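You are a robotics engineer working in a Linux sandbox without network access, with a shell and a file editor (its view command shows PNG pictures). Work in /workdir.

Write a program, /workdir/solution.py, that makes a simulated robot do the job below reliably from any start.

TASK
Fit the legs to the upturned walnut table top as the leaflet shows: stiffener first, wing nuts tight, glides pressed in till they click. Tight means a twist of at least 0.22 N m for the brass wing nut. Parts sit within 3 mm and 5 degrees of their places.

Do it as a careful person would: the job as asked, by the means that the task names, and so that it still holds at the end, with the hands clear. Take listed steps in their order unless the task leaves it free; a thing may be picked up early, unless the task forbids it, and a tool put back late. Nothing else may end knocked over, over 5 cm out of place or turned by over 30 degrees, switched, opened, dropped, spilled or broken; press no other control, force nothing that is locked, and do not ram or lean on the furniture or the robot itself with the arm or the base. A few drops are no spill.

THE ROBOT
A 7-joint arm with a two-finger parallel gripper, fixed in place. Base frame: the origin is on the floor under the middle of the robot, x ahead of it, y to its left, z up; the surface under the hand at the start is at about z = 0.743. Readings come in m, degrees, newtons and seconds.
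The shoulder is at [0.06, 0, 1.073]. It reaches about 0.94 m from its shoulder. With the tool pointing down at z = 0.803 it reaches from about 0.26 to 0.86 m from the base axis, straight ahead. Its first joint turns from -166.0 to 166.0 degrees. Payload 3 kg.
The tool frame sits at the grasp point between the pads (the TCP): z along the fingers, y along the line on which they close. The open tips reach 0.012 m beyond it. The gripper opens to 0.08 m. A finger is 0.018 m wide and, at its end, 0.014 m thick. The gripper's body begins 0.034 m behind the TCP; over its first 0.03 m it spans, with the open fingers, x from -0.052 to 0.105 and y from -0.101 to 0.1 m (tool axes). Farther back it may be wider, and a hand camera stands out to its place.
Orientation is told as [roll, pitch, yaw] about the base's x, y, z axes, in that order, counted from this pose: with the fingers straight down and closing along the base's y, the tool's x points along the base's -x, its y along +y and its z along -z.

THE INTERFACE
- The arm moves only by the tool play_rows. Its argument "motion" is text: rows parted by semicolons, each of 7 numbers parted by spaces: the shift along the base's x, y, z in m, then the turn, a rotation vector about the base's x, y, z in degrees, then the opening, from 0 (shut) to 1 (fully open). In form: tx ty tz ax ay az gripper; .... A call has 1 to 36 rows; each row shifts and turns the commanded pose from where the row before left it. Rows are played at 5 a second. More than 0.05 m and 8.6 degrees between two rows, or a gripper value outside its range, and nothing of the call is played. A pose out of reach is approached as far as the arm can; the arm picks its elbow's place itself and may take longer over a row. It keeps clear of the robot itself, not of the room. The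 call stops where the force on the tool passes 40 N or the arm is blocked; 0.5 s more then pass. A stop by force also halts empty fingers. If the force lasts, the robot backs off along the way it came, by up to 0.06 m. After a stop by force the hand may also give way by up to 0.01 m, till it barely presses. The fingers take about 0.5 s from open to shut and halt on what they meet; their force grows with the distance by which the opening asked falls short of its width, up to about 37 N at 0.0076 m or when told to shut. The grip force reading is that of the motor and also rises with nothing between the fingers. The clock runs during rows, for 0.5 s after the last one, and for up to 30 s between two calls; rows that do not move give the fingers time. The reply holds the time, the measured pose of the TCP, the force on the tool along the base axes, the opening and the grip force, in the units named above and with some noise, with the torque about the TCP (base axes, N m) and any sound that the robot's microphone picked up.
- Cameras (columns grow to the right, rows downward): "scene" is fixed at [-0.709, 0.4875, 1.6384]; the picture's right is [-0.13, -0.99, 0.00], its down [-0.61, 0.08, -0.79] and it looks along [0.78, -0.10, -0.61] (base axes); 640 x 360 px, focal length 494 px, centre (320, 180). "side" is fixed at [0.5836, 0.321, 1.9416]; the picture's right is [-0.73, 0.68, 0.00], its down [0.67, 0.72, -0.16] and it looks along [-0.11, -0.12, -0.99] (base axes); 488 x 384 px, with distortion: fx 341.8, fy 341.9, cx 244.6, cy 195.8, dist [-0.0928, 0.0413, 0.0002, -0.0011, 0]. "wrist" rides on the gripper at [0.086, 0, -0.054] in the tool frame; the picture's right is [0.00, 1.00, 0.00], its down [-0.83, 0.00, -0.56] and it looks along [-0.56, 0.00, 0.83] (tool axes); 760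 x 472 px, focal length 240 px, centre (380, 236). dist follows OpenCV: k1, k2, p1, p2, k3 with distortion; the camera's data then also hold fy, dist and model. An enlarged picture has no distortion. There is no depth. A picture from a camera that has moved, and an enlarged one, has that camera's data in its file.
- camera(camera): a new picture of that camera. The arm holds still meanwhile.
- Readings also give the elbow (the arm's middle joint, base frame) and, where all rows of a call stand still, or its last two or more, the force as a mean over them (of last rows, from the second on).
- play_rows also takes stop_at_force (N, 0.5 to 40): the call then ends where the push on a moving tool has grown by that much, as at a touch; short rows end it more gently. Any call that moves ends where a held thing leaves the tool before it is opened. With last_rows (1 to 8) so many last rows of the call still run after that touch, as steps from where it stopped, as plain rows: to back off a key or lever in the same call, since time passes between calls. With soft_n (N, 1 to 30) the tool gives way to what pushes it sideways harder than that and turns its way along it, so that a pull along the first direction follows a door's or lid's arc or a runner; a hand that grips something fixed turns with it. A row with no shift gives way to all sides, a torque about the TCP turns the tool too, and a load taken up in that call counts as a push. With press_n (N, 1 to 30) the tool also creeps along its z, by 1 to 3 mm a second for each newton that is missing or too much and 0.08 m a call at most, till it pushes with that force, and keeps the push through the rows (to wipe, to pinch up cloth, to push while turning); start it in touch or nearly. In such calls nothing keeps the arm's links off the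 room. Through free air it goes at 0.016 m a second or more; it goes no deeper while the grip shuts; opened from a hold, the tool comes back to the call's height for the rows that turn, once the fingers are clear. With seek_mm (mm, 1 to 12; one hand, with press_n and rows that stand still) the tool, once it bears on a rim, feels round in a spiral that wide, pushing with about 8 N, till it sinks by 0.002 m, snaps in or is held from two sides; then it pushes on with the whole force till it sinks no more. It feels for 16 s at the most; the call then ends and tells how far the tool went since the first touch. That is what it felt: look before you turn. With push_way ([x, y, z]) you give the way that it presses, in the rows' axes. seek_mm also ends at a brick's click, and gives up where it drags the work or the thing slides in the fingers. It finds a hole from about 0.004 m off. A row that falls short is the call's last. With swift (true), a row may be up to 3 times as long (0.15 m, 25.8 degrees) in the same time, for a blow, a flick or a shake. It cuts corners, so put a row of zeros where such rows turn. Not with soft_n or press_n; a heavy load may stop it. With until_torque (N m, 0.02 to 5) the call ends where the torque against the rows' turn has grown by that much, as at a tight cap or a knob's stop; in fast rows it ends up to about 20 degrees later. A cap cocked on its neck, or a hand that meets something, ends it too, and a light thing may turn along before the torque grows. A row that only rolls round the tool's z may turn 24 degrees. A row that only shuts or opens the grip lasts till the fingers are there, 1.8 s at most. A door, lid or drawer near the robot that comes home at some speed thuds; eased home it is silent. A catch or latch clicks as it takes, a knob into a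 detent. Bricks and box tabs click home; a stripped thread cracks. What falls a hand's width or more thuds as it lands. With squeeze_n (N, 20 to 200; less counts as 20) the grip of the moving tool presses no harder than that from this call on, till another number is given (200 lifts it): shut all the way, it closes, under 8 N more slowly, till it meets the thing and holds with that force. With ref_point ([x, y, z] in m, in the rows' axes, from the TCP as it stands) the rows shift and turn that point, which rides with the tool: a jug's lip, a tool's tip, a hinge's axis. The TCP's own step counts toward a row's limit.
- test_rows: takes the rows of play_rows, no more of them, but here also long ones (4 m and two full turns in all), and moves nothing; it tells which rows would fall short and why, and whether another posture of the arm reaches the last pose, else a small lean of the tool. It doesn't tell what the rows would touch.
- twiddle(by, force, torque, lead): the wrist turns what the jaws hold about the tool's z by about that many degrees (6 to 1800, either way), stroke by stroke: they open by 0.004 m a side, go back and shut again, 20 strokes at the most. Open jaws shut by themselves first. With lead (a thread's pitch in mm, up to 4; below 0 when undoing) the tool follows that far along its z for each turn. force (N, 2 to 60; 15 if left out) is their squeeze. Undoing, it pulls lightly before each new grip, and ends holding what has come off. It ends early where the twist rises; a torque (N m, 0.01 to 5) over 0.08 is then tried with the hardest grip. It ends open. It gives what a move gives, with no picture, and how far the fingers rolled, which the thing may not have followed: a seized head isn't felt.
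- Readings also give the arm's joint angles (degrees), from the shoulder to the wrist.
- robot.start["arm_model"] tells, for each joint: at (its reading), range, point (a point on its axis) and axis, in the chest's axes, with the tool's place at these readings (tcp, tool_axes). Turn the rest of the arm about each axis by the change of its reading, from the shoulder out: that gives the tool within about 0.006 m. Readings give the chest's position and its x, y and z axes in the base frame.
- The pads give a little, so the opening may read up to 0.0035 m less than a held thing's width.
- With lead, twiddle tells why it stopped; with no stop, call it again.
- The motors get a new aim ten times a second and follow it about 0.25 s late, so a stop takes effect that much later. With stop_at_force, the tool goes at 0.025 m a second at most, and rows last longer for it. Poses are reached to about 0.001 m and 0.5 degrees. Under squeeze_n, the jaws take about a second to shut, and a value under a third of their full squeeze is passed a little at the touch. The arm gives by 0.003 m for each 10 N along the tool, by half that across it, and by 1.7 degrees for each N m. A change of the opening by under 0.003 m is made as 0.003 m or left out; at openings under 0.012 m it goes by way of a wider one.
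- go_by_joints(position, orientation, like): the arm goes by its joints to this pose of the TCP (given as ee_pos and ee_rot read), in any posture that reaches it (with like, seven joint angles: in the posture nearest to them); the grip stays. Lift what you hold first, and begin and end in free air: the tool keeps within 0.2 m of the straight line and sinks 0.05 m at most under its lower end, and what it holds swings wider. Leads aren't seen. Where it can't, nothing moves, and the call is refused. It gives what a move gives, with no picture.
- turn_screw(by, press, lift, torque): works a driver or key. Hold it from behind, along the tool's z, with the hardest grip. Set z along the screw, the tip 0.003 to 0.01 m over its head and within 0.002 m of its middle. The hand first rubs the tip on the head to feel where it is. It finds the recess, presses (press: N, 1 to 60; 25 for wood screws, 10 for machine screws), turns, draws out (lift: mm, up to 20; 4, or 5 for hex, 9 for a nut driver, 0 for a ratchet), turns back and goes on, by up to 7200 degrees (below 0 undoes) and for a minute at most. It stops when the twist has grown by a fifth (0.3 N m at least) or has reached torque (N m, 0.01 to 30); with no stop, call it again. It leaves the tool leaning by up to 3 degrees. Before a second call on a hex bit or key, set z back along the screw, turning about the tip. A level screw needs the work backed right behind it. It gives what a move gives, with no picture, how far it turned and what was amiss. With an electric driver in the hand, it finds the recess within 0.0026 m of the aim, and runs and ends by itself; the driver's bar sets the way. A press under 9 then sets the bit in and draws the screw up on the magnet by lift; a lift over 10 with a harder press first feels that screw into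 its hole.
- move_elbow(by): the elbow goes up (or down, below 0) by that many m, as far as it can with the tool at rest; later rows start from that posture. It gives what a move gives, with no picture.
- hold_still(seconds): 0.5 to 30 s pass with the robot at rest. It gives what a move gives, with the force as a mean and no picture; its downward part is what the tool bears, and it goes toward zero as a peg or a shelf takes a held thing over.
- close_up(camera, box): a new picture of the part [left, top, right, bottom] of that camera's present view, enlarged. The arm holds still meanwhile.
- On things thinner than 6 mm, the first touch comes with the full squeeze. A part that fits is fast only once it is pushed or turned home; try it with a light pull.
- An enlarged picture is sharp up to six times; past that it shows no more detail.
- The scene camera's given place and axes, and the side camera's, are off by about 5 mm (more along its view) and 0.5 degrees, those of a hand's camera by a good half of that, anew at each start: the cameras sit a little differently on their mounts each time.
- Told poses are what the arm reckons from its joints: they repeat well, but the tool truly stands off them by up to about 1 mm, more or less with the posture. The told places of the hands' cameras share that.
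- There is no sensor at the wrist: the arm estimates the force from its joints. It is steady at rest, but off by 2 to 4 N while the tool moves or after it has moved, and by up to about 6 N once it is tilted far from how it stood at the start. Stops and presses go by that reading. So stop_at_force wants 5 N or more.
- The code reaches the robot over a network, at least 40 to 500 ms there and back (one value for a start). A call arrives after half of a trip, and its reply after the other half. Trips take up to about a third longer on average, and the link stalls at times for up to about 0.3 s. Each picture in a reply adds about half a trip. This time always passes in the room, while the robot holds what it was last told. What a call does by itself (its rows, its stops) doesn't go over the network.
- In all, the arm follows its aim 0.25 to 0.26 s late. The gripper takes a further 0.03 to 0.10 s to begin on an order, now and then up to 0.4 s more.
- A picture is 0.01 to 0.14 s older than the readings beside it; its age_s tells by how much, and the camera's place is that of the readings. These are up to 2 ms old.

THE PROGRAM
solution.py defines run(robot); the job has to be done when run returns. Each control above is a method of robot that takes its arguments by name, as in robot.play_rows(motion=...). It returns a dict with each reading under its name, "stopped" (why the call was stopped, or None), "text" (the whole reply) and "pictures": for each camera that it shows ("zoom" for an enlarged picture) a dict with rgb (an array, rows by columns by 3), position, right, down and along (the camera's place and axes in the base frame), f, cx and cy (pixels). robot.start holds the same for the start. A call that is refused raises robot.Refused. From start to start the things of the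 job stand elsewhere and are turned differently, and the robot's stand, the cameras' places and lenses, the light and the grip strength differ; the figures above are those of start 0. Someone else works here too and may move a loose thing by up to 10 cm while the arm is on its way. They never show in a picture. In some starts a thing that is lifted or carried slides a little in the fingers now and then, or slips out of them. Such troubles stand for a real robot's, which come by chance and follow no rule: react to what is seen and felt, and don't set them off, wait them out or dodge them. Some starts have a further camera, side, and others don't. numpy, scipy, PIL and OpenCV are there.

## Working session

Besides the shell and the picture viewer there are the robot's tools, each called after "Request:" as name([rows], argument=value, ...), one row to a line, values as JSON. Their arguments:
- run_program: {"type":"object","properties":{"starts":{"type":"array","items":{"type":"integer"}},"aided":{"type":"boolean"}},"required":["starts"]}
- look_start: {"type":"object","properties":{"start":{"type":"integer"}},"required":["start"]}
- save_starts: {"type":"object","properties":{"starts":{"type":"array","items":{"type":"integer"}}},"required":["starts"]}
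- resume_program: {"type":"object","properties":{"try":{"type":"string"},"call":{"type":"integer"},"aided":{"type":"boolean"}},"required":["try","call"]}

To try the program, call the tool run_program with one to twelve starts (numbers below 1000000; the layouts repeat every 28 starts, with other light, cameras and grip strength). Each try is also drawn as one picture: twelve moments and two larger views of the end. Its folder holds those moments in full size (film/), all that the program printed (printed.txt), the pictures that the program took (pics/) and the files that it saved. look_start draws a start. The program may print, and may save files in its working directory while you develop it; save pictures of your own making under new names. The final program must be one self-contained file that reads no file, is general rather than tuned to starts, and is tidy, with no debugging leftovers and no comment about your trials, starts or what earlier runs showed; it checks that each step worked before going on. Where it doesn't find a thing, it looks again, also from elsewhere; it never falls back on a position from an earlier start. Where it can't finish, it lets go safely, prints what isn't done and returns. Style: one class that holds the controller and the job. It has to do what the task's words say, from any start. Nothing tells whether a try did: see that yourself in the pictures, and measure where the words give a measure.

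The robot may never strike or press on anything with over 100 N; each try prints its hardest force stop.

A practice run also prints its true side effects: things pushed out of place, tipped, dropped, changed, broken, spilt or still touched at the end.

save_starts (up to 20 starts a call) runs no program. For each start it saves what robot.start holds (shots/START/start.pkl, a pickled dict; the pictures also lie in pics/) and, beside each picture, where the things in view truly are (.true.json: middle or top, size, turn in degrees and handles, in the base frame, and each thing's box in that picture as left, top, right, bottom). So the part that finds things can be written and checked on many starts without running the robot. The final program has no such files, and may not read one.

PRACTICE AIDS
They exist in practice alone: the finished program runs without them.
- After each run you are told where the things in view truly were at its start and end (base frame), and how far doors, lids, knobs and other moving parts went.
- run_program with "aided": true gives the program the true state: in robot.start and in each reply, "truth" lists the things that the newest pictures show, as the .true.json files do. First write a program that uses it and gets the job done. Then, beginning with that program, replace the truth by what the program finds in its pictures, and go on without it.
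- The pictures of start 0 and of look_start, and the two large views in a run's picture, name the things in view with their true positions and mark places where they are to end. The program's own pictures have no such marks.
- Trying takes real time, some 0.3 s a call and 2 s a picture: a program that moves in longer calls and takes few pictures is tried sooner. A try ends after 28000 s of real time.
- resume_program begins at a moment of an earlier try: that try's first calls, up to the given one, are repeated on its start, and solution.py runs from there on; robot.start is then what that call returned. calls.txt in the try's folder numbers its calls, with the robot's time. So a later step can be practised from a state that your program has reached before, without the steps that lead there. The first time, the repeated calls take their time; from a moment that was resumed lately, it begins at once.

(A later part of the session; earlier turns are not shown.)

View /tmp/a.png

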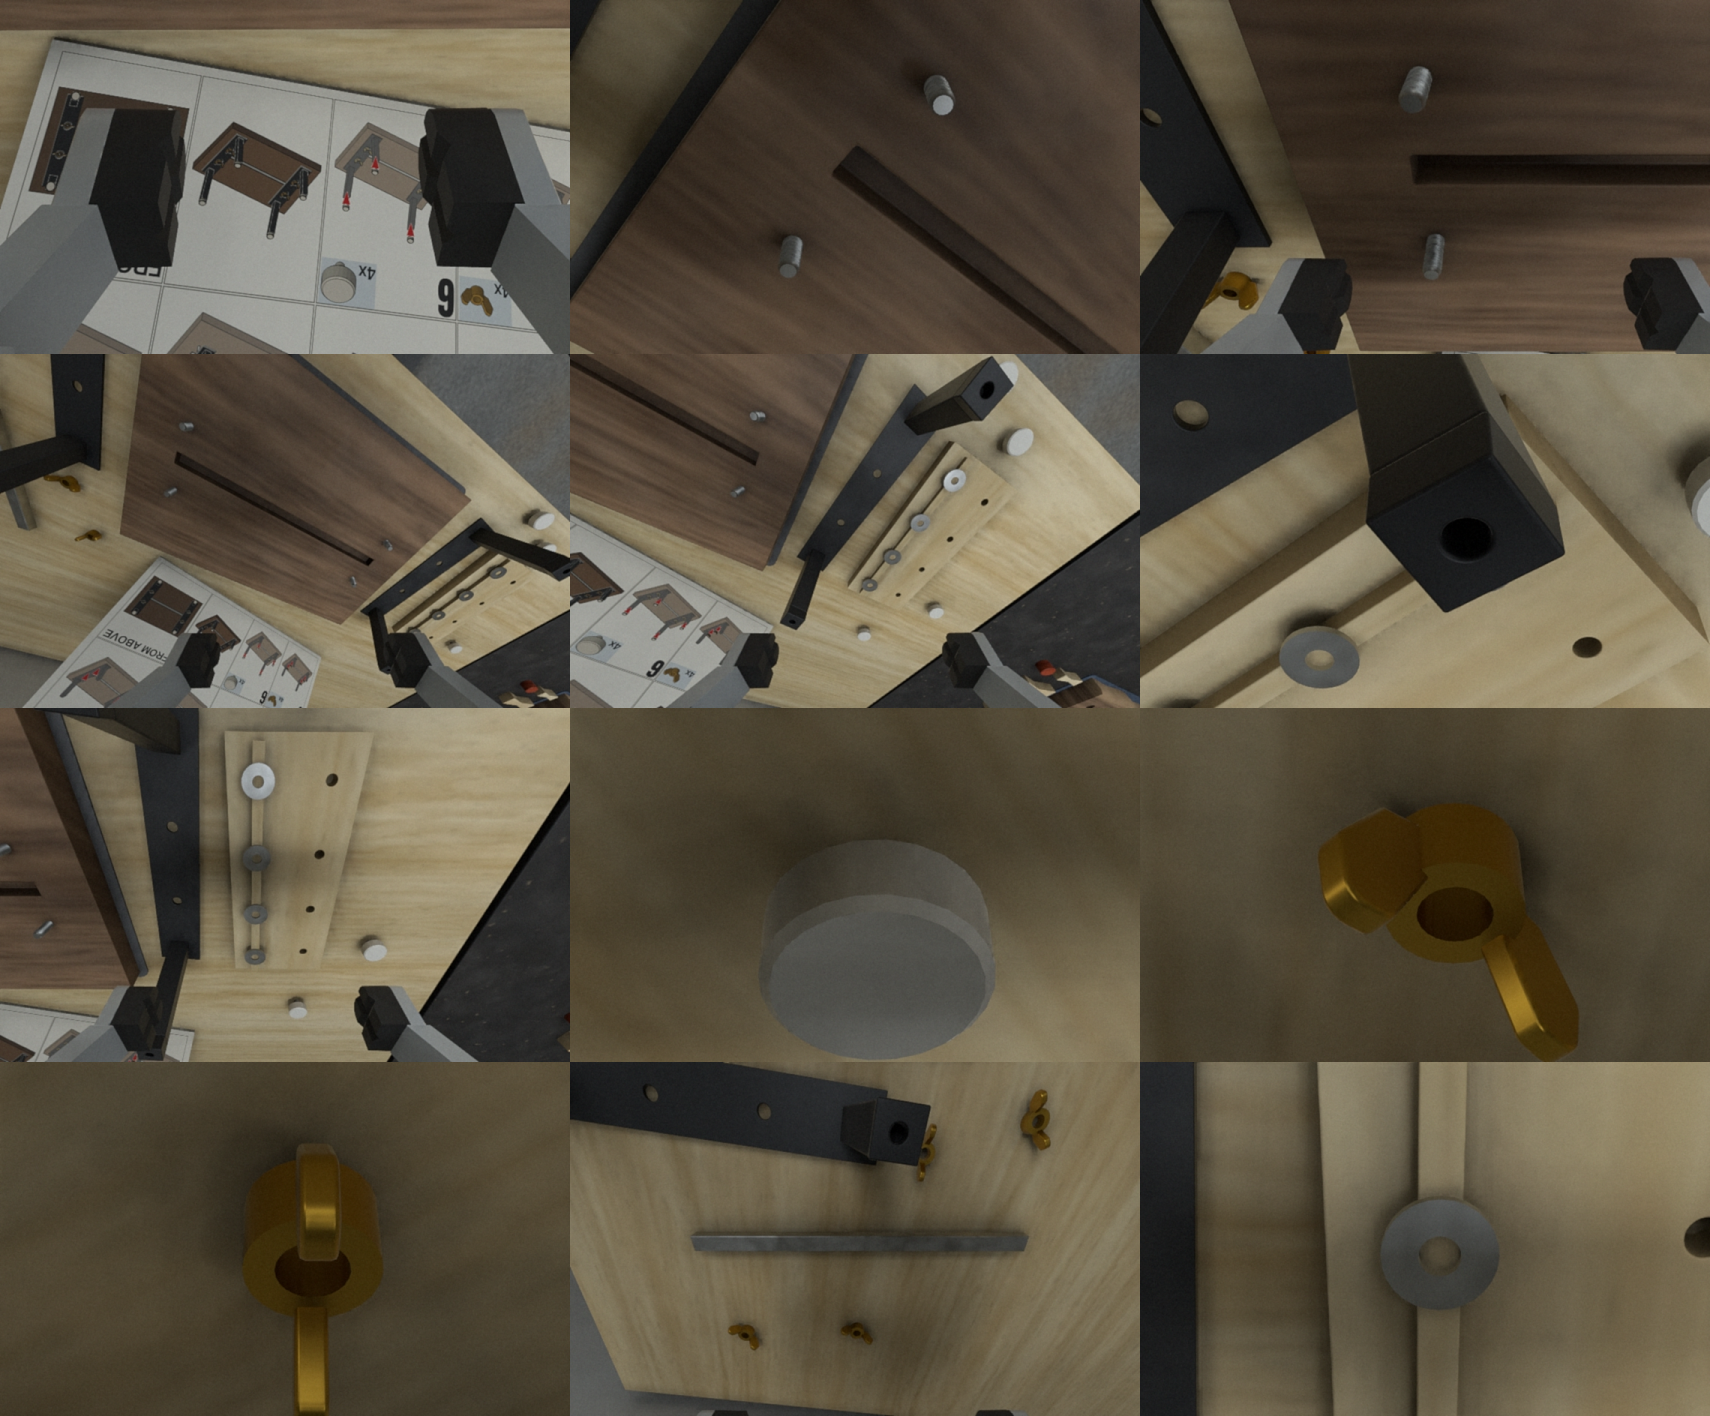

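```bash
mkdir -p /workdir/src; cd /workdir; cat > src/geo.py <<'E'
# ---------------------------------------------------------------- poses

X, Y, Z = np.eye(3)
FINGERS_DOWN = np.diag([-1.0, 1.0, -1.0])


def unit(vector):
    return vector / (np.linalg.norm(vector, axis=-1, keepdims=True) + 1e-12)


def wrap(degrees, period=360.0):
    return (degrees + period / 2) % period - period / 2


def turn(axis, degrees):
    return Rotation.from_rotvec(np.asarray(axis) * degrees, degrees=True).as_matrix()


def turn_vector(rotation):
    return Rotation.from_matrix(rotation).as_rotvec(degrees=True)


def pose(position=(0, 0, 0), rotation=np.eye(3)):
    result = np.eye(4)
    result[:3, :3], result[:3, 3] = rotation, position
    return result


def level(position, yaw):
    return pose(position, turn(Z, yaw))


def inverse(place):
    return pose(-place[:3, :3].T @ place[:3, 3], place[:3, :3].T)


def apply(place, points):
    return np.asarray(points) @ place[:3, :3].T + place[:3, 3]


def shifted(place, shift):
    return pose(place[:3, 3] + shift, place[:3, :3])


def nudged(place, change):
    """The pose moved by change[:3] and turned by change[3:] (degrees) about its own origin."""
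    return pose(place[:3, 3] + change[:3], turn(change[3:], 1.0) @ place[:3, :3])


def heading(vector):
    return np.degrees(np.arctan2(vector[1], vector[0]))


def toward(degrees):
    return np.array([np.cos(np.radians(degrees)), np.sin(np.radians(degrees)), 0.0])


def angle_between(first, second):
    return np.degrees(np.arccos(np.clip(unit(first) @ unit(second), -1, 1)))


def aligning(source, target):
    """The least rotation that takes one direction into another."""
    return turn(unit(np.cross(source, target)), angle_between(source, target))


# ---------------------------------------------------------------- shapes
# A shape has edge samples (point, tangent, normals of the two faces that meet there),
# round walls (x, y, radius, low, high) whose outline depends on the eye, and convex
# solids (rows of planes) that hide what lies behind them.

def shape(edges=(), walls=(), solids=()):
    return Record(edges=np.array(edges, float).reshape(-1, 4, 3), walls=list(walls), solids=list(solids))


def joined(*shapes):
    return shape(np.concatenate([part.edges for part in shapes]),
                 [wall for part in shapes for wall in part.walls],
                 [solid for part in shapes for solid in part.solids])


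def solid_of(corners):
    return np.unique(ConvexHull(corners).equations.round(7), axis=0)


def corners_of(low, high):
    return np.array(list(product(*zip(low, high))), float)


def line(start, end, first_face, second_face, count):
    start, end = np.array(start, float), np.array(end, float)
    return shape([[start + (end - start) * share, unit(end - start), first_face, second_face]
                  for share in np.linspace(0, 1, count + 2)[1:-1]])


def ring(radius, height, first_face, second_face, at=(0, 0), count=32):
    """A circle round z; each face is given by its normal as (outward, upward)."""
    rays = [toward(angle) for angle in np.arange(count) * 360 / count]
    return shape([[ray * radius + (*at, height), np.cross(Z, ray), ray * first_face[0] + Z * first_face[1],
                   ray * second_face[0] + Z * second_face[1]] for ray in rays])


def hole(radius, height, at=(0, 0), facing=1, count=20):
    return ring(radius, height, (0, facing), (0, facing), at, count)


def drum(radius, low, high, at=(0, 0), bevel=0.0, count=32):
    """An upright cylinder with bevelled rims."""
    steps = [(radius - bevel, low, (0, -1), (1, -1)), (radius, low + bevel, (1, -1), (1, 0)),
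             (radius, high - bevel, (1, 0), (1, 1)), (radius - bevel, high, (1, 1), (0, 1))]
    if not bevel:
        steps = [(radius, low, (0, -1), (1, 0)), (radius, high, (1, 0), (0, 1))]
    rims = joined(*[ring(*step, at, count) for step in steps])
    return shape(rims.edges, [(*at, radius, low + bevel, high - bevel)], [solid_of(rims.edges[:, 0])])


def prism(outline, low, high, counts, rotation=np.eye(3)):
    """A convex outline (anticlockwise) drawn out along z; counts: samples on each side, then on each upright."""
    corners = np.column_stack([outline, np.zeros(len(outline))])
    sides = list(zip(corners, np.roll(corners, -1, axis=0)))
    faces = [unit(np.cross(end - start, Z)) for start, end in sides]
    lines = []
    for index, (start, end) in enumerate(sides):
        lines += [line(start + low * Z, end + low * Z, faces[index], -Z, counts[index]),
                  line(start + high * Z, end + high * Z, faces[index], Z, counts[index]),
                  line(start + low * Z, start + high * Z, faces[index], faces[index - 1], counts[-1])]
    solid = solid_of(np.vstack([corners + low * Z, corners + high * Z]) @ rotation.T)
    return shape(joined(*lines).edges @ rotation.T, solids=[solid])


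def block(low, high, counts):
    outline = [(low[0], low[1]), (high[0], low[1]), (high[0], high[1]), (low[0], high[1])]
    return prism(outline, low[2], high[2], [*counts[:2], *counts])


def slot(half_x, half_y, height, counts):
    corners = [(-half_x, -half_y, height), (half_x, -half_y, height), (half_x, half_y, height),
               (-half_x, half_y, height)]
    return joined(*[line(corners[i], corners[(i + 1) % 4], Z, Z, counts[i % 2]) for i in range(4)])


def samples_of(model, eye):
    """The edge samples together with the outlines of the round walls, as seen from the eye."""
    found = [model.edges]
    for x, y, radius, low, high in model.walls:
        offset = eye[:2] - (x, y)
        spread = np.degrees(np.arccos(min(1.0, radius / (np.linalg.norm(offset) + 1e-9))))
        for side in (-1, 1):
            outline = np.tile([toward(heading(offset) + side * spread) * radius + (x, y, 0), Z,
                               toward(heading(offset)), toward(heading(offset))], (5, 1, 1))
            outline[:, 0, 2] = np.linspace(low, high, 7)[1:-1]
            found.append(outline)
    return np.concatenate(found)


def hidden(points, eye, solids, skin=0.0002):
    """Which points have one of the solids between them and the eye."""
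    rays = eye - points
    result = np.zeros(len(points), bool)
    for planes in solids:
        outside = points @ planes[:, :3].T + planes[:, 3] + skin
        rate = rays @ planes[:, :3].T
        crossing = -outside / np.where(np.abs(rate) < 1e-12, 1e-12, rate)
        enter = np.where(rate <= -1e-12, crossing, 0).max(axis=1)
        leave = np.where(rate > -1e-12, crossing, 1).min(axis=1)
        result |= np.minimum(leave, 1) > np.maximum(enter, 0)
    return result


E
cat > src/vis.py <<'E'
# ---------------------------------------------------------------- fitting shapes to pictures
# A view has an image, a lens (f, cx, cy), the camera's pose and the solids of the hand.

def pixels_of(view, in_camera):
    depth = np.maximum(in_camera[..., 2:], 1e-3)
    return in_camera[..., :2] / depth * view.f + view.centre


def drawn(model, in_camera, view):
    """Where a shape's edge samples fall in the picture, and the unit normals of the edges there."""
    samples = samples_of(model, inverse(in_camera)[:3, 3])
    spots = pixels_of(view, apply(in_camera, samples[:, 0]))
    along = unit(pixels_of(view, apply(in_camera, samples[:, 0] + 1e-4 * samples[:, 1])) - spots)
    return spots, along[:, ::-1] * (1, -1)


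def in_sight(model, in_camera, view):
    eye = inverse(in_camera)[:3, 3]
    samples = samples_of(model, eye)
    rays = unit(eye - samples[:, 0])
    points = apply(in_camera, samples[:, 0])
    spots = pixels_of(view, points)
    seen = (np.einsum("nfk,nk->nf", samples[:, 2:], rays).max(axis=1) > 0.03) & (points[:, 2] > 0.02)
    seen &= np.all((spots > 4) & (spots < np.array(view.image.shape[1::-1]) - 5), axis=1)
    seen[seen] = ~hidden(samples[seen, 0], eye, model.solids)
    seen[seen] = ~hidden(points[seen], np.zeros(3), view.blinds)
    return seen


def colours_at(image, spots):
    grid = spots.astype(np.float32)
    return cv2.remap(image, grid[..., 0], grid[..., 1], cv2.INTER_LINEAR, borderMode=cv2.BORDER_REPLICATE)


def edges_near(view, spots, normals, reach):
    """For each sample, the signed distance in pixels to the likeliest edge, and that edge's clearness."""
    steps = np.arange(-reach - 2, reach + 2.1, 0.5)
    across = spots[:, None] + steps[:, None] * normals[:, None]
    along = (normals[:, ::-1] * (1, -1))[:, None]
    profile = np.mean([colours_at(view.image, across + offset * along) for offset in (-2, 0, 2)], axis=0)
    slope = np.linalg.norm(profile[:, 4:] - profile[:, :-4], axis=2)
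    clear = slope / (profile[:, 2:-2].mean(axis=2) + 40)
    steps = steps[2:-2]
    peak = np.zeros(slope.shape, bool)
    peak[:, 1:-1] = (slope[:, 1:-1] >= slope[:, :-2]) & (slope[:, 1:-1] > slope[:, 2:])
    merit = peak * clear / (clear + 0.12) * np.exp(-0.7 * (steps / reach) ** 2)
    rows, best = np.arange(len(spots)), np.clip(merit.argmax(axis=1), 1, len(steps) - 2)
    before, middle, after = (slope[rows, best + offset] for offset in (-1, 0, 1))
    fine = np.clip(0.25 * (before - after) / np.minimum(before - 2 * middle + after, -1e-6), -0.25, 0.25)
    return steps[best] + fine, np.clip((clear[rows, best] - 0.03) / 0.09, 0, 1) * peak[rows, best]


def fit_edges(views, staged, slack, reaches=(8, 5, 3, 2, 2)):
    """Find the changes (about as large as slack) with which staged(changes, view), a shape and its pose
    in the camera, lies on the pictures' edges. Also tells what share of the samples found an edge."""
    slack = np.array(slack, float)
    free = np.flatnonzero(slack)
    changes, support = np.zeros(len(slack)), 0.0
    for reach in reaches:
        slopes, gaps, trust = [], [], []
        for view in views:
            model, place = staged(changes, view)
            seen = in_sight(model, place, view)
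            if not seen.any():
                continue
            spots, normals = (values[seen] for values in drawn(model, place, view))
            gap, clear = edges_near(view, spots, normals, reach)
            tried = [drawn(*staged(changes + 0.01 * slack * (np.arange(len(slack)) == index), view), view)[0]
                     for index in free]
            slopes.append(100 * np.einsum("pnk,nk->np", np.array(tried)[:, seen] - spots, normals))
            gaps.append(gap)
            trust.append(clear)
        if not gaps:
            return changes, 0.0
        slopes, gaps, trust = map(np.concatenate, (slopes, gaps, trust))
        step = np.zeros(len(free))
        for width in np.geomspace(reach, max(0.6, reach / 5), 6):
            weight = trust / (1 + ((gaps - slopes @ step) / width) ** 2) ** 2 / (4 * width ** 2)
            step = np.linalg.solve(slopes.T * weight @ slopes + np.eye(len(free)),
                                   slopes.T * weight @ gaps - changes[free] / slack[free])
        changes[free] += step * slack[free]
        support = float(np.mean(trust * (np.abs(gaps - slopes @ step) < 1.5)))
    return changes, support


E
cat > src/head.py <<'E'
from itertools import product
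from types import SimpleNamespace as Record

import cv2
import numpy as np
from scipy.spatial import ConvexHull
from scipy.spatial.transform import Rotation

E
cat > dev.py <<'E'
import pickle
for _f in ('head','geo','vis'): exec(open(f'/workdir/src/{_f}.py').read())
np.set_printoptions(precision=3,suppress=True,linewidth=160)
def mkview(p):
    return Record(image=cv2.GaussianBlur(p['rgb'].astype(np.float32),(0,0),0.8),rgb=p['rgb'],f=p['f'],centre=np.array([p['cx'],p['cy']])-0.5,
      told=pose(p['position'],Rotation.from_matrix(np.array([p['right'],p['down'],p['along']]).T).as_matrix()),blinds=[])
def overlay(view,model,place,im=None,col=(0,255,0)):
    if im is None: im=np.ascontiguousarray((255*(view.rgb/255.)**0.7).astype(np.uint8))
    s,n=drawn(model,place,view); v=in_sight(model,place,view)
    for p,q in zip(s[v],n[v]):
        t=q[::-1]*(1,-1)*2
        cv2.line(im,tuple(((p-t)*16).astype(int)),tuple(((p+t)*16).astype(int)),col,1,cv2.LINE_AA,4)
    return im
def sheet(ims,cols,w=None,out='/tmp/a.png'):
    if w: ims=[cv2.resize(i,(w,int(i.shape[0]*w/i.shape[1])),interpolation=cv2.INTER_AREA) for i in ims]
    ims=list(ims)
    while len(ims)%cols: ims.append(ims[0]*0)
    cv2.imwrite(out,np.vstack([np.hstack(ims[k:k+cols]) for k in range(0,len(ims),cols)])[...,::-1])
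E
cat > /tmp/m1.py <<'E'
exec(open('/workdir/dev.py').read())
from functools import lru_cache
P=pickle.load(open('runs/005_start2/pics.pkl','rb'))
V=[mkview(p) for t,p,r in P if t in('top','topall')]
@lru_cache(None)
def top(d):
    gx,gy,sx,sy,sr,sh,hx,hy,bev=d
    s=[slot(gx,gy,0,(60,6)),slot(hx,hy,0,(40,30))]
    for a,b in product((-1,1),(-1,1)):
        dr=drum(sr,-0.004,sh,(a*sx,b*sy),bev,20); dr.edges=dr.edges[40:]; s.append(dr)
    return joined(*s)
d0=np.array([0.152,0.008,0.143,0.04,0.004,0.02,0.2,0.145,0.0006])
T0=level([0.5,-0.02,0.77],-90)
def st(c,v): return top(tuple(d0+c[12:])), inverse(v.told@nudged(np.eye(4),c[6:12]))@nudged(T0,c[:6])
sl=[.002]*3+[.01,.01,1]+[.003]*3+[.4]*3+[.003,.001,.003,.003,.0003,.002,.002,.002,.0002]
c,s=fit_edges(V,st,sl,(30,30,20,20,12,8,8,5,3,2,2))
print(s,c[:3]*1000,c[3:6],c[6:9]*1000,c[9:12],(d0+c[12:])*1000)
sheet([overlay(V[i],*st(c,V[i])) for i in (2,8,13,19)],2)
E
time python3 /tmp/m1.py
```

```text
0.89625483751297 [-0.292 -0.919  0.812] [ 0.002 -0.005  0.023] [-2.618 -2.725  1.871] [ 0.108 -0.047  0.097] [152.279   7.633 145.051  39.988   2.986  19.741 199.944 144.712   0.031]
real	0m3.521s
user	0m4.701s
sys	0m0.148s
```

View /tmp/a.png

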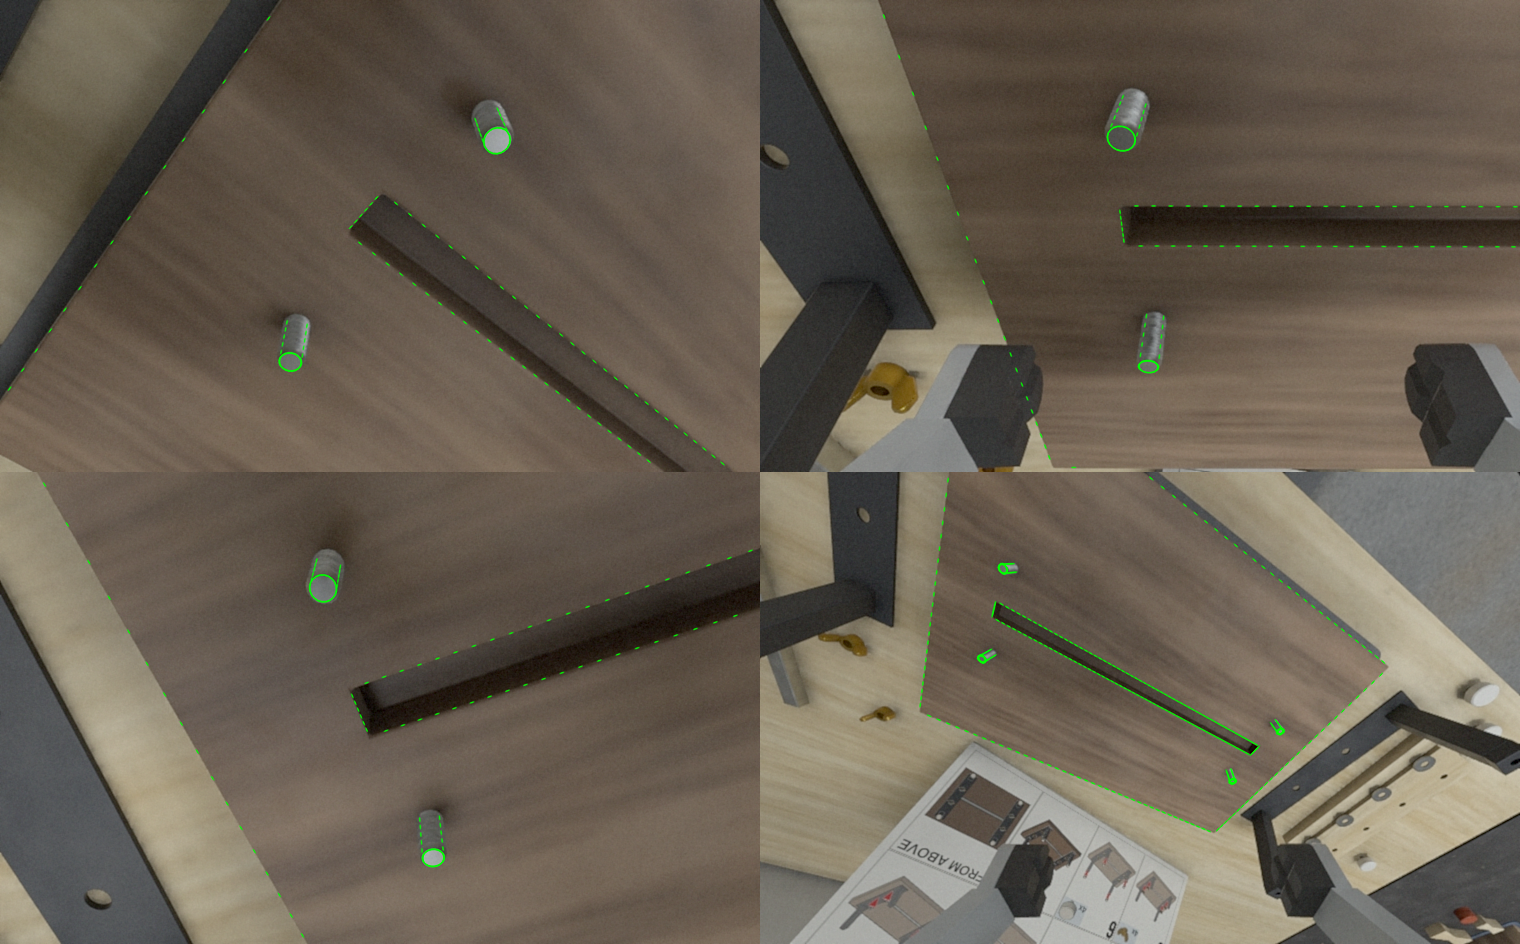

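```bash
cd /workdir; cat > /tmp/m2.py <<'E'
exec(open('/workdir/dev.py').read())
from functools import lru_cache
P=pickle.load(open('runs/005_start2/pics.pkl','rb'))
D=nudged(np.eye(4),np.array([-.002618,-.002725,.001871,.108,-.047,.097]))
out=[]
def go(tags,build,d0,ds,T0,show,reach=(20,20,12,8,8,5,3,2,2),ps=[.002]*3+[.01,.01,1]):
    V=[mkview(p) for t,p,r in P if t in tags]; b=lru_cache(None)(build); d0=np.array(d0)/1000
    def st(c,v): return b(tuple(d0+c[6:])), inverse(v.told@D)@nudged(T0,c[:6])
    c,s=fit_edges(V,st,list(ps)+list(np.array(ds)/1000),reach)
    print(tags,'%.2f'%s,c[:3]*1000,c[3:6],(d0+c[6:])*1000)
    out.extend(overlay(V[i],*st(c,V[i])) for i in show)
def frame(d):
    hx,hy,t,ly,lw,h,hr,hy2,gr=d
    s=[block((-hx,-hy,0),(hx,hy,t),(6,30,1))]
    for a in(-1,1): s+=[block((-lw,a*ly-lw,t),(lw,a*ly+lw,h),(5,5,10)),hole(hr,t,(0,a*hy2)),hole(gr,h,(0,a*ly))]
    return joined(*s)
go(('frame','leg'),frame,[24,137,4,122,11,120,4.6,40,4.2],[1,1,1,3,1,1,1,1,1],level([.491,.252,.74],-96),(1,5))
def washer(d):
    r,t,h=d; return joined(drum(r,0,t),hole(h,t))
go(('washer',),washer,[12,2,4.3],[.5,.5,.5],level([.47,.332,.766],0),(1,))
def holder(d):
    hx,hy,h,rx,rw,ry,rh,px,pr=d
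    return joined(block((-hx,-hy,0),(hx,hy,h),(10,20,1)),block((rx-rw,-ry,h),(rx+rw,ry,rh),(1,20,1)),*[hole(pr,h,(px,y)) for y in(-.09,-.03,.03,.09)])
go(('holder','washer'),holder,[52,120,16,26,4,112,26,-26,4.2],[1,1,3,2,1,3,1,3,1],level([.5,.358,.74],-90),(1,),ps=[.002]*2+[.0003,.01,.01,1])
def glide(d):
    r,lo,hi,b=d; return drum(r,lo,hi,bevel=b)
go(('glide',),glide,[13,10,21,1.2],[.5,1,.01,.5],level([.59,.471,.74],0),(1,))
def nut(d):
    r,h,hr,w=d[:4]; o=np.array(d[4:]).reshape(-1,2)
    return joined(drum(r,0,h),hole(hr,h),*[prism(o,-w,w,[4]*len(o)+[1],turn(Z,a)@turn(X,90)) for a in(0,180)])
go(('nut',),nut,[8,11,4.2,2, 6,2, 14,4, 19.5,14, 18.5,20, 13,21, 6,11],[.5,1,.5,.5]+[2]*12,level([.466,-.502,.74],-39),(0,1,3),reach=(30,30,20,20,12,8,8,5,3,2,2))
sheet(out,2)
E
time python3 /tmp/m2.py
```

```text
('frame', 'leg') 0.63 [-0.464 -1.037  0.174] [ 0.001  0.001 -0.1  ] [ 23.98  136.979   3.744 120.219  10.578 120.257   4.829  40.074   4.694]
('washer',) 0.89 [-0.172 -0.877  0.777] [ 0.  0. -0.] [11.987  1.972  4.282]
('holder', 'washer') 0.75 [-0.273  1.127  0.061] [0.   0.   0.02] [ 51.862 119.805  18.302  27.908   4.381 114.718  25.92  -28.083   4.03 ]
('glide',) 0.64 [ 0.102 -0.67   0.649] [-0. -0.  0.] [12.95   9.94  21.     1.228]
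('nut',) 0.63 [ 0.095 -0.745  0.573] [-0.    -0.    -0.171] [ 7.991  9.992  4.295  1.722  6.074  1.768 13.48   4.234 19.374 13.046 17.72  19.761 11.873 20.171  6.129  9.923]
real	0m2.921s
user	0m2.996s
sys	0m0.104s
```

View /tmp/a.png

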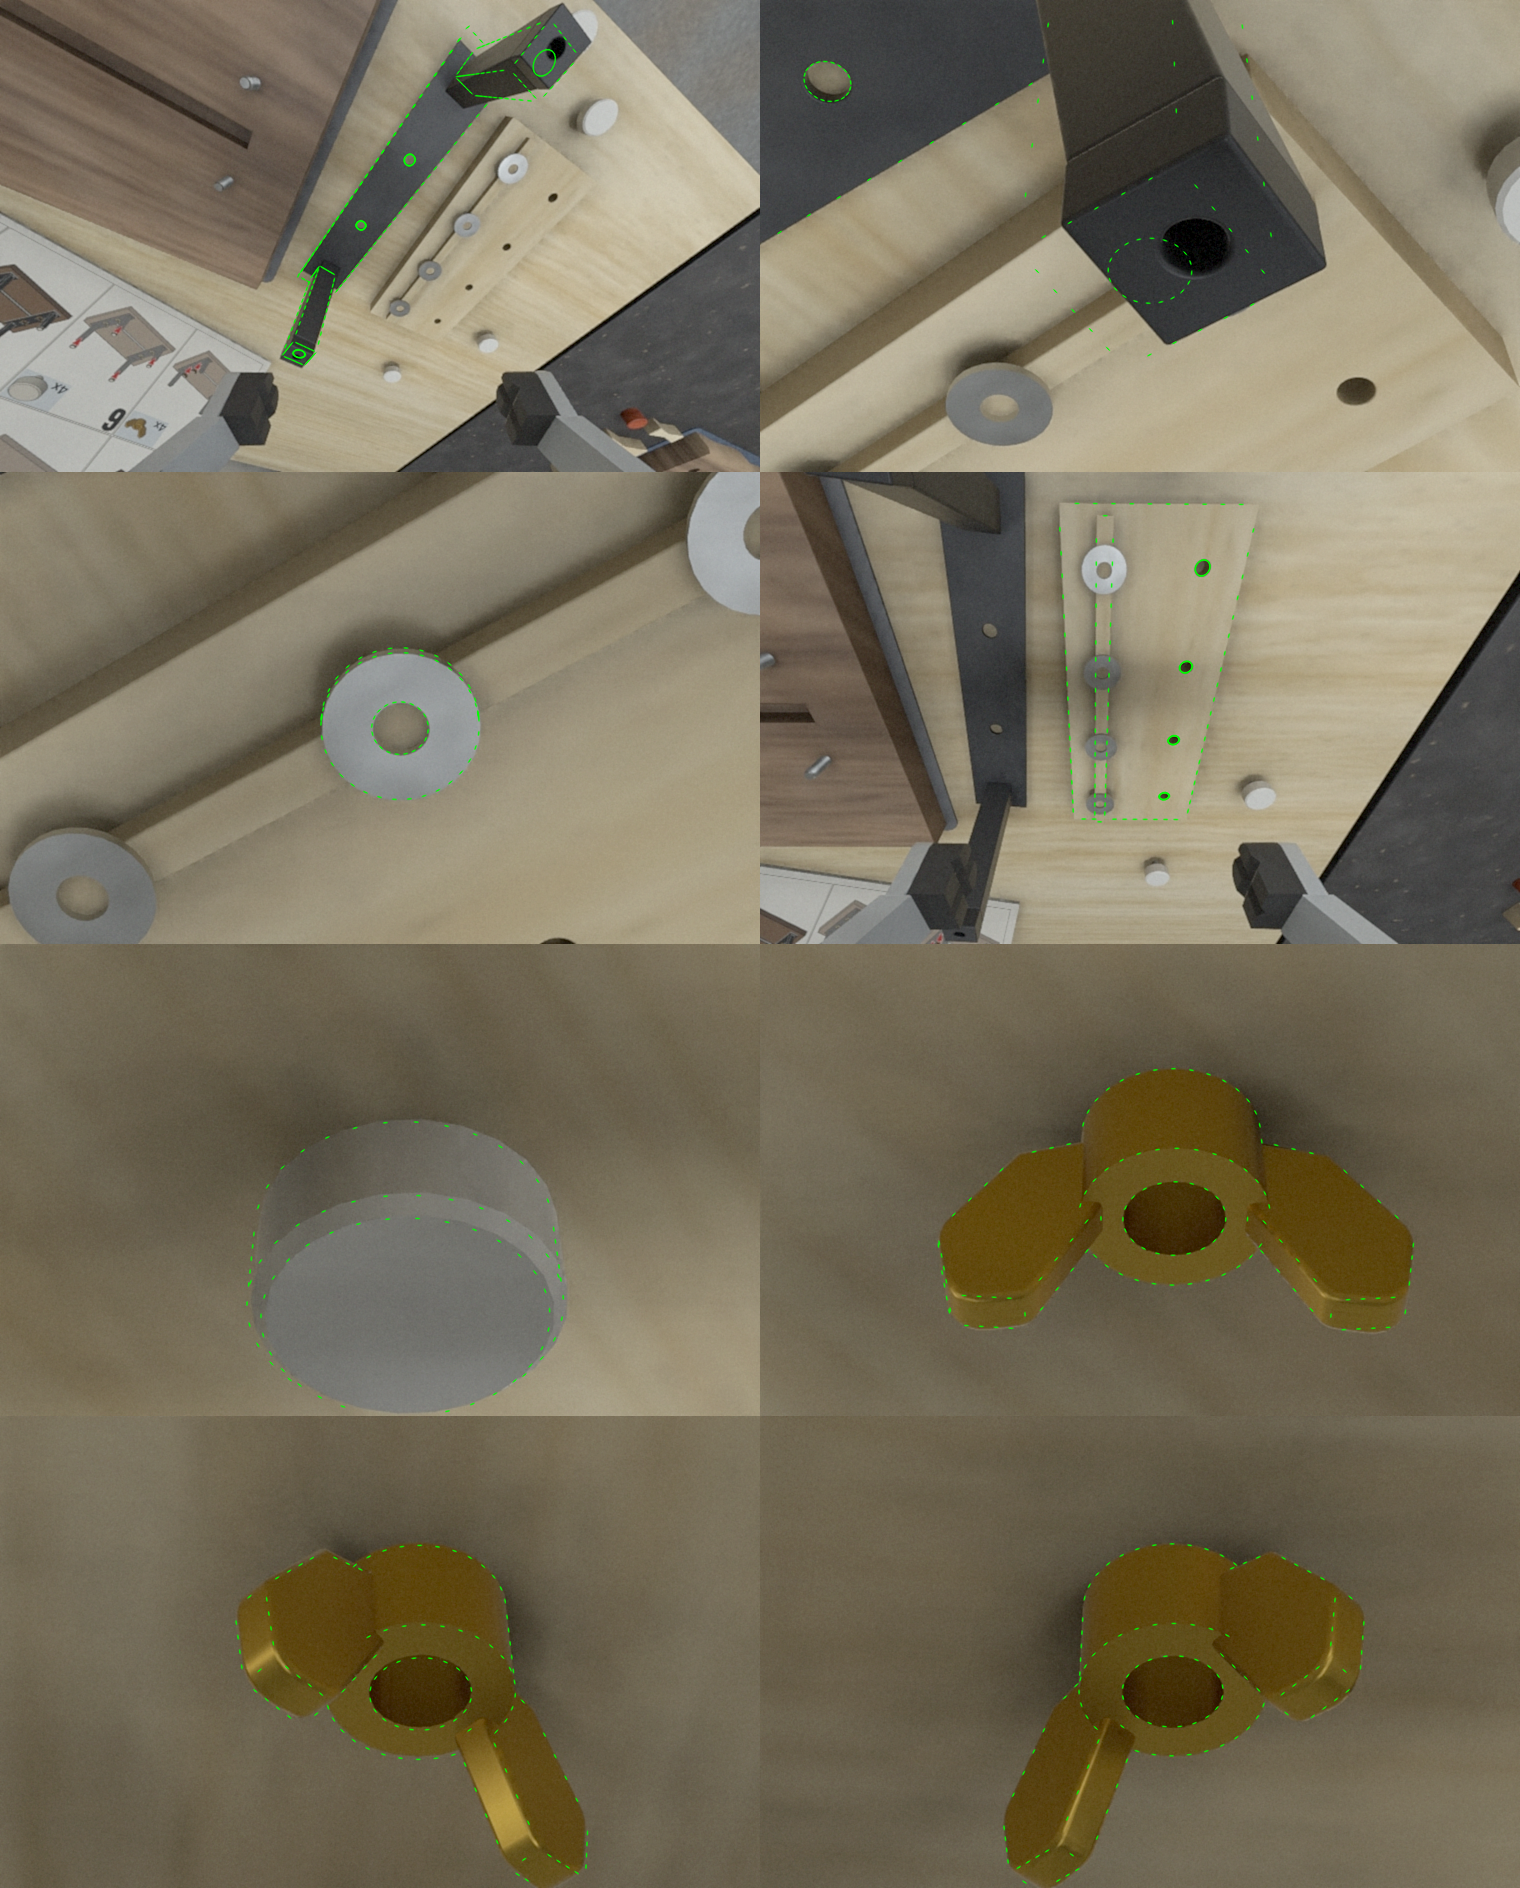

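```bash
cd /workdir; cat > /tmp/m3.py <<'E'
exec(open('/tmp/m2.py').read().split("def frame")[0])
def frame(d):
    hx,hy,t,ly,lw,h,hr,hy2,gr,lx,lx0,ly0,hox,lw0,lwx=d
    s=[block((-hx,-hy,0),(hx,hy,t),(6,30,1))]
    for a in(-1,1):
        top=[np.array([lx+i*lwx,a*ly+j*lw,h]) for i,j in((-1,-1),(1,-1),(1,1),(-1,1))]
        bot=[np.array([lx0+i*lw0,a*ly0+j*lw0,t]) for i,j in((-1,-1),(1,-1),(1,1),(-1,1))]
        F=[-Y,X,Y,-X]
        for k in range(4): s+=[line(top[k],top[(k+1)%4],Z,F[k],8),line(bot[k],top[k],F[k],F[k-1],14)]
        s+=[shape(solids=[solid_of(np.array(top+bot))]),hole(hr,t,(hox,a*hy2)),hole(gr,h,(lx,a*ly))]
    return joined(*s)
go(('frame','leg'),frame,[24,137,4,121,11,120,4.6,40,4.2,-4,-2,121,0,11,11],[1,1,1,3,1,1,1,1,1,4,4,3,1,1,1],level([.491,.252,.74],-96),(0,3,4,6),reach=(40,40,30,30,20,20,12,8,8,5,3,2,2))
im=P[6][1]['rgb']; out.append(cv2.resize(im[100:280,0:290],(760,472),interpolation=cv2.INTER_CUBIC)); im=P[27][1]['rgb']; out.append(cv2.resize(im[280:430,140:382],(760,472),interpolation=cv2.INTER_CUBIC))
sheet(out,2)
E
time python3 /tmp/m3.py
```

```text
('frame', 'leg') 0.62 [ 0.8   -1.223 -0.101] [ 0.     0.001 -0.089] [ 24.019 137.003   2.689 121.335  10.096 120.578   4.928  40.29    4.489  -0.061   0.033 118.029   0.136  10.936  10.552]
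real	0m1.624s
user	0m1.732s
sys	0m0.087s
```

View /tmp/a.png

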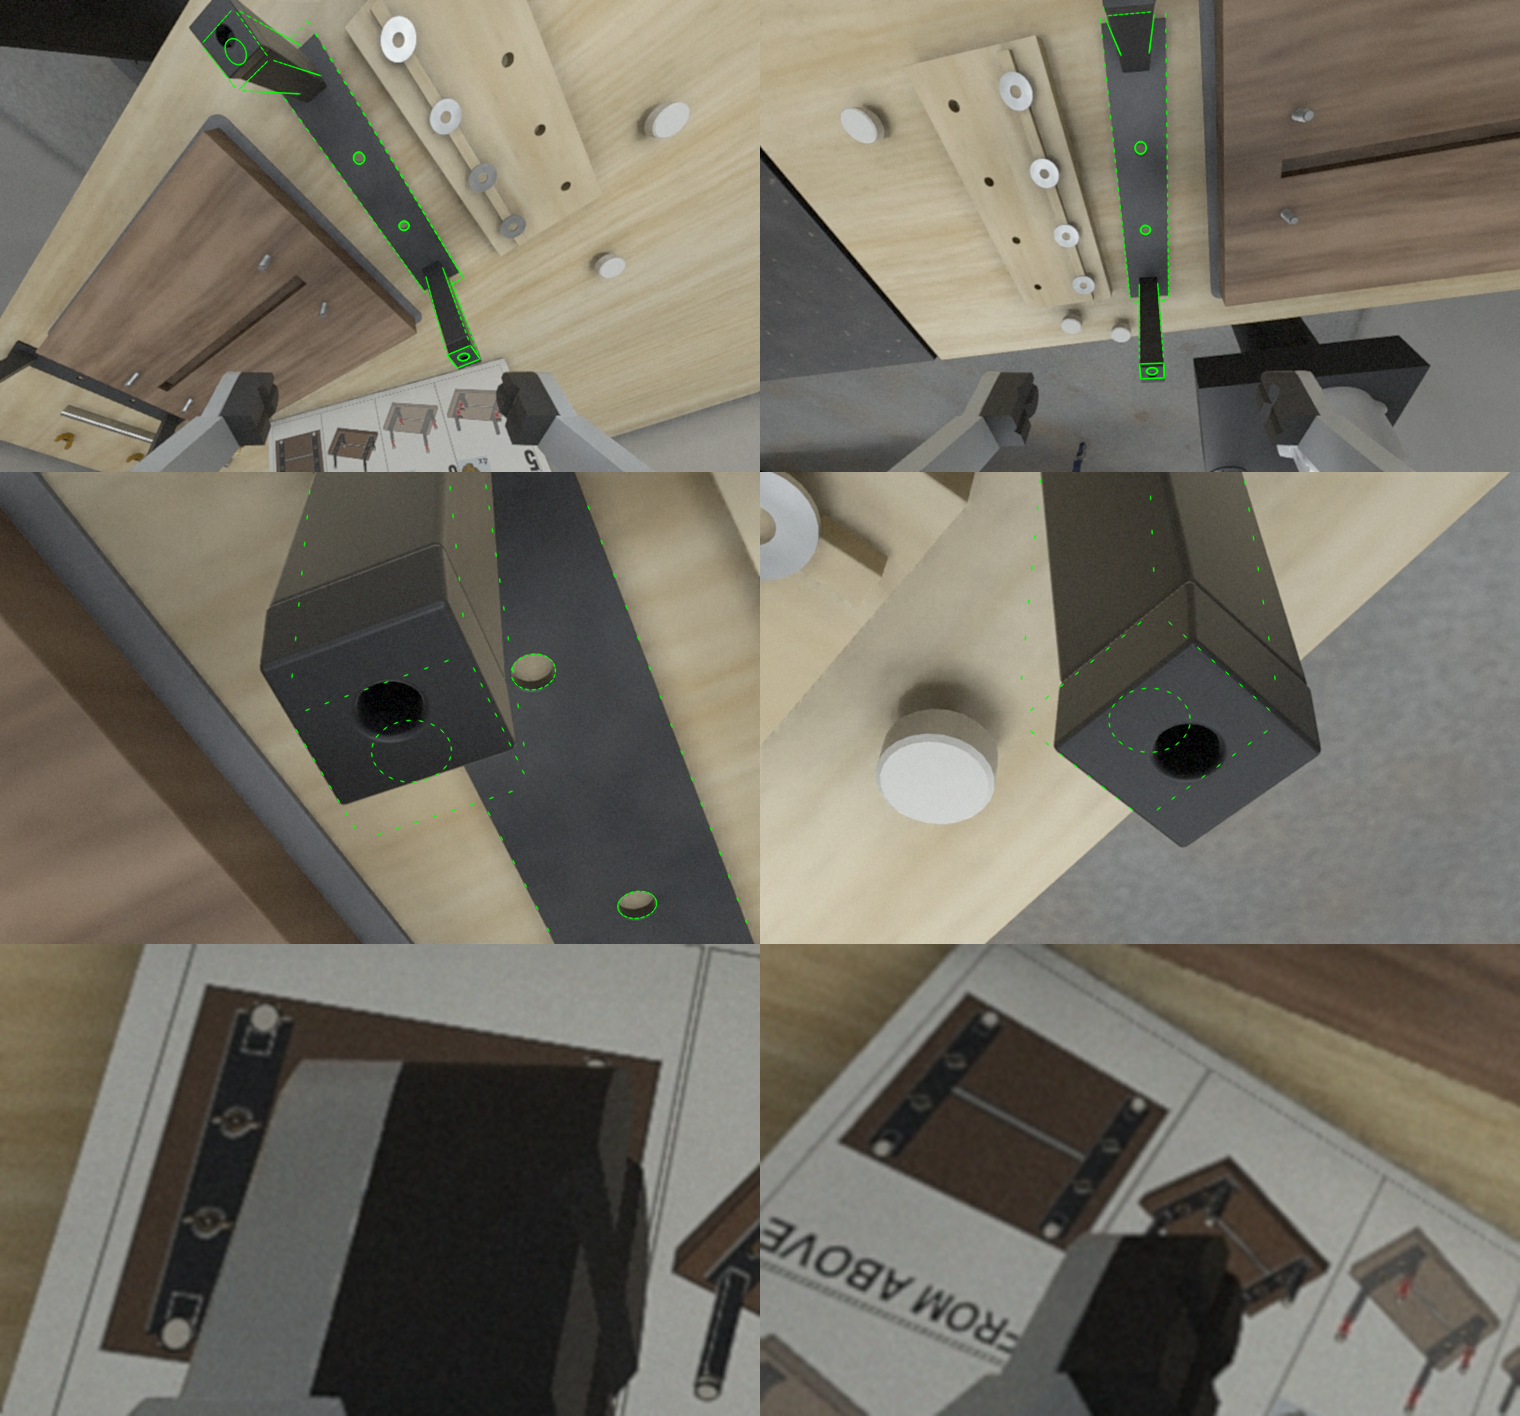

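```bash
cd /workdir; cat > /tmp/m3.py <<'E'
exec(open('/tmp/m2.py').read().split("def frame")[0])
def frame(d):
    hx,hy,t,ly,lw,h,hr,hy2,gr,ly0,cap=d
    s=[block((-hx,-hy,0),(hx,hy,t),(6,30,1))]
    for a in(-1,1):
        o=[(ly0-lw,t),(ly0+lw,t),(ly+lw,h-cap),(ly-lw,h-cap)]
        s+=[prism(o,-lw,lw,[3,14,3,14,3],turn(Z,90*a)@turn(X,90)),block((-lw,a*ly-lw,h-cap),(lw,a*ly+lw,h),(8,8,2)),hole(hr,t,(0,a*hy2)),hole(gr,h,(0,a*ly))]
    return joined(*s)
go(('frame','leg'),frame,[24,137,4,126,10,120,4.8,40,4.2,110,12],[1,1,1,3,1,1,1,1,1,4,3],level([.491,.252,.7405],-96),(0,4),reach=(30,30,20,20,12,8,8,5,3,2,2))
def bar(d):
    l,w,h=d; return block((-l,-w,0),(l,w,h),(50,5,5))
go(('bar','topall'),bar,[150,7,14],[1,1,1],level([.576,-.378,.7405],8),())
Q=[p for t,p,r in P if t=='fingers']
for p in Q:
    im=(255*(p['rgb']/255.)**0.55).astype(np.uint8); print(p['f'],p['cx'],p['cy'],p['position'],p['right'],p['down'])
    out.append(im)
sheet(out,2)
E
time python3 /tmp/m3.py
```

```text
('frame', 'leg') 0.88 [-0.82  -1.006 -0.616] [-0.001  0.    -0.121] [ 23.988 136.986   3.062 125.943  10.63  120.441   4.032  40.027   3.935 108.165  12.712]
('bar', 'topall') 0.77 [ 0.038 -0.91   0.575] [-0.     0.     0.351] [149.85   6.98  12.73]
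808.1 381.7 -121.4 [ 0.363 -0.001  1.054] [ 0.003  1.    -0.001] [ 0.828 -0.002  0.561]
808.1 381.7 -121.4 [ 0.363 -0.001  1.054] [ 0.003  1.    -0.001] [ 0.828 -0.002  0.561]
565.6 380.0 -14.2 [ 0.363 -0.001  1.054] [ 0.003  1.    -0.001] [ 0.828 -0.002  0.561]
real	0m1.576s
user	0m1.689s
sys	0m0.088s
```

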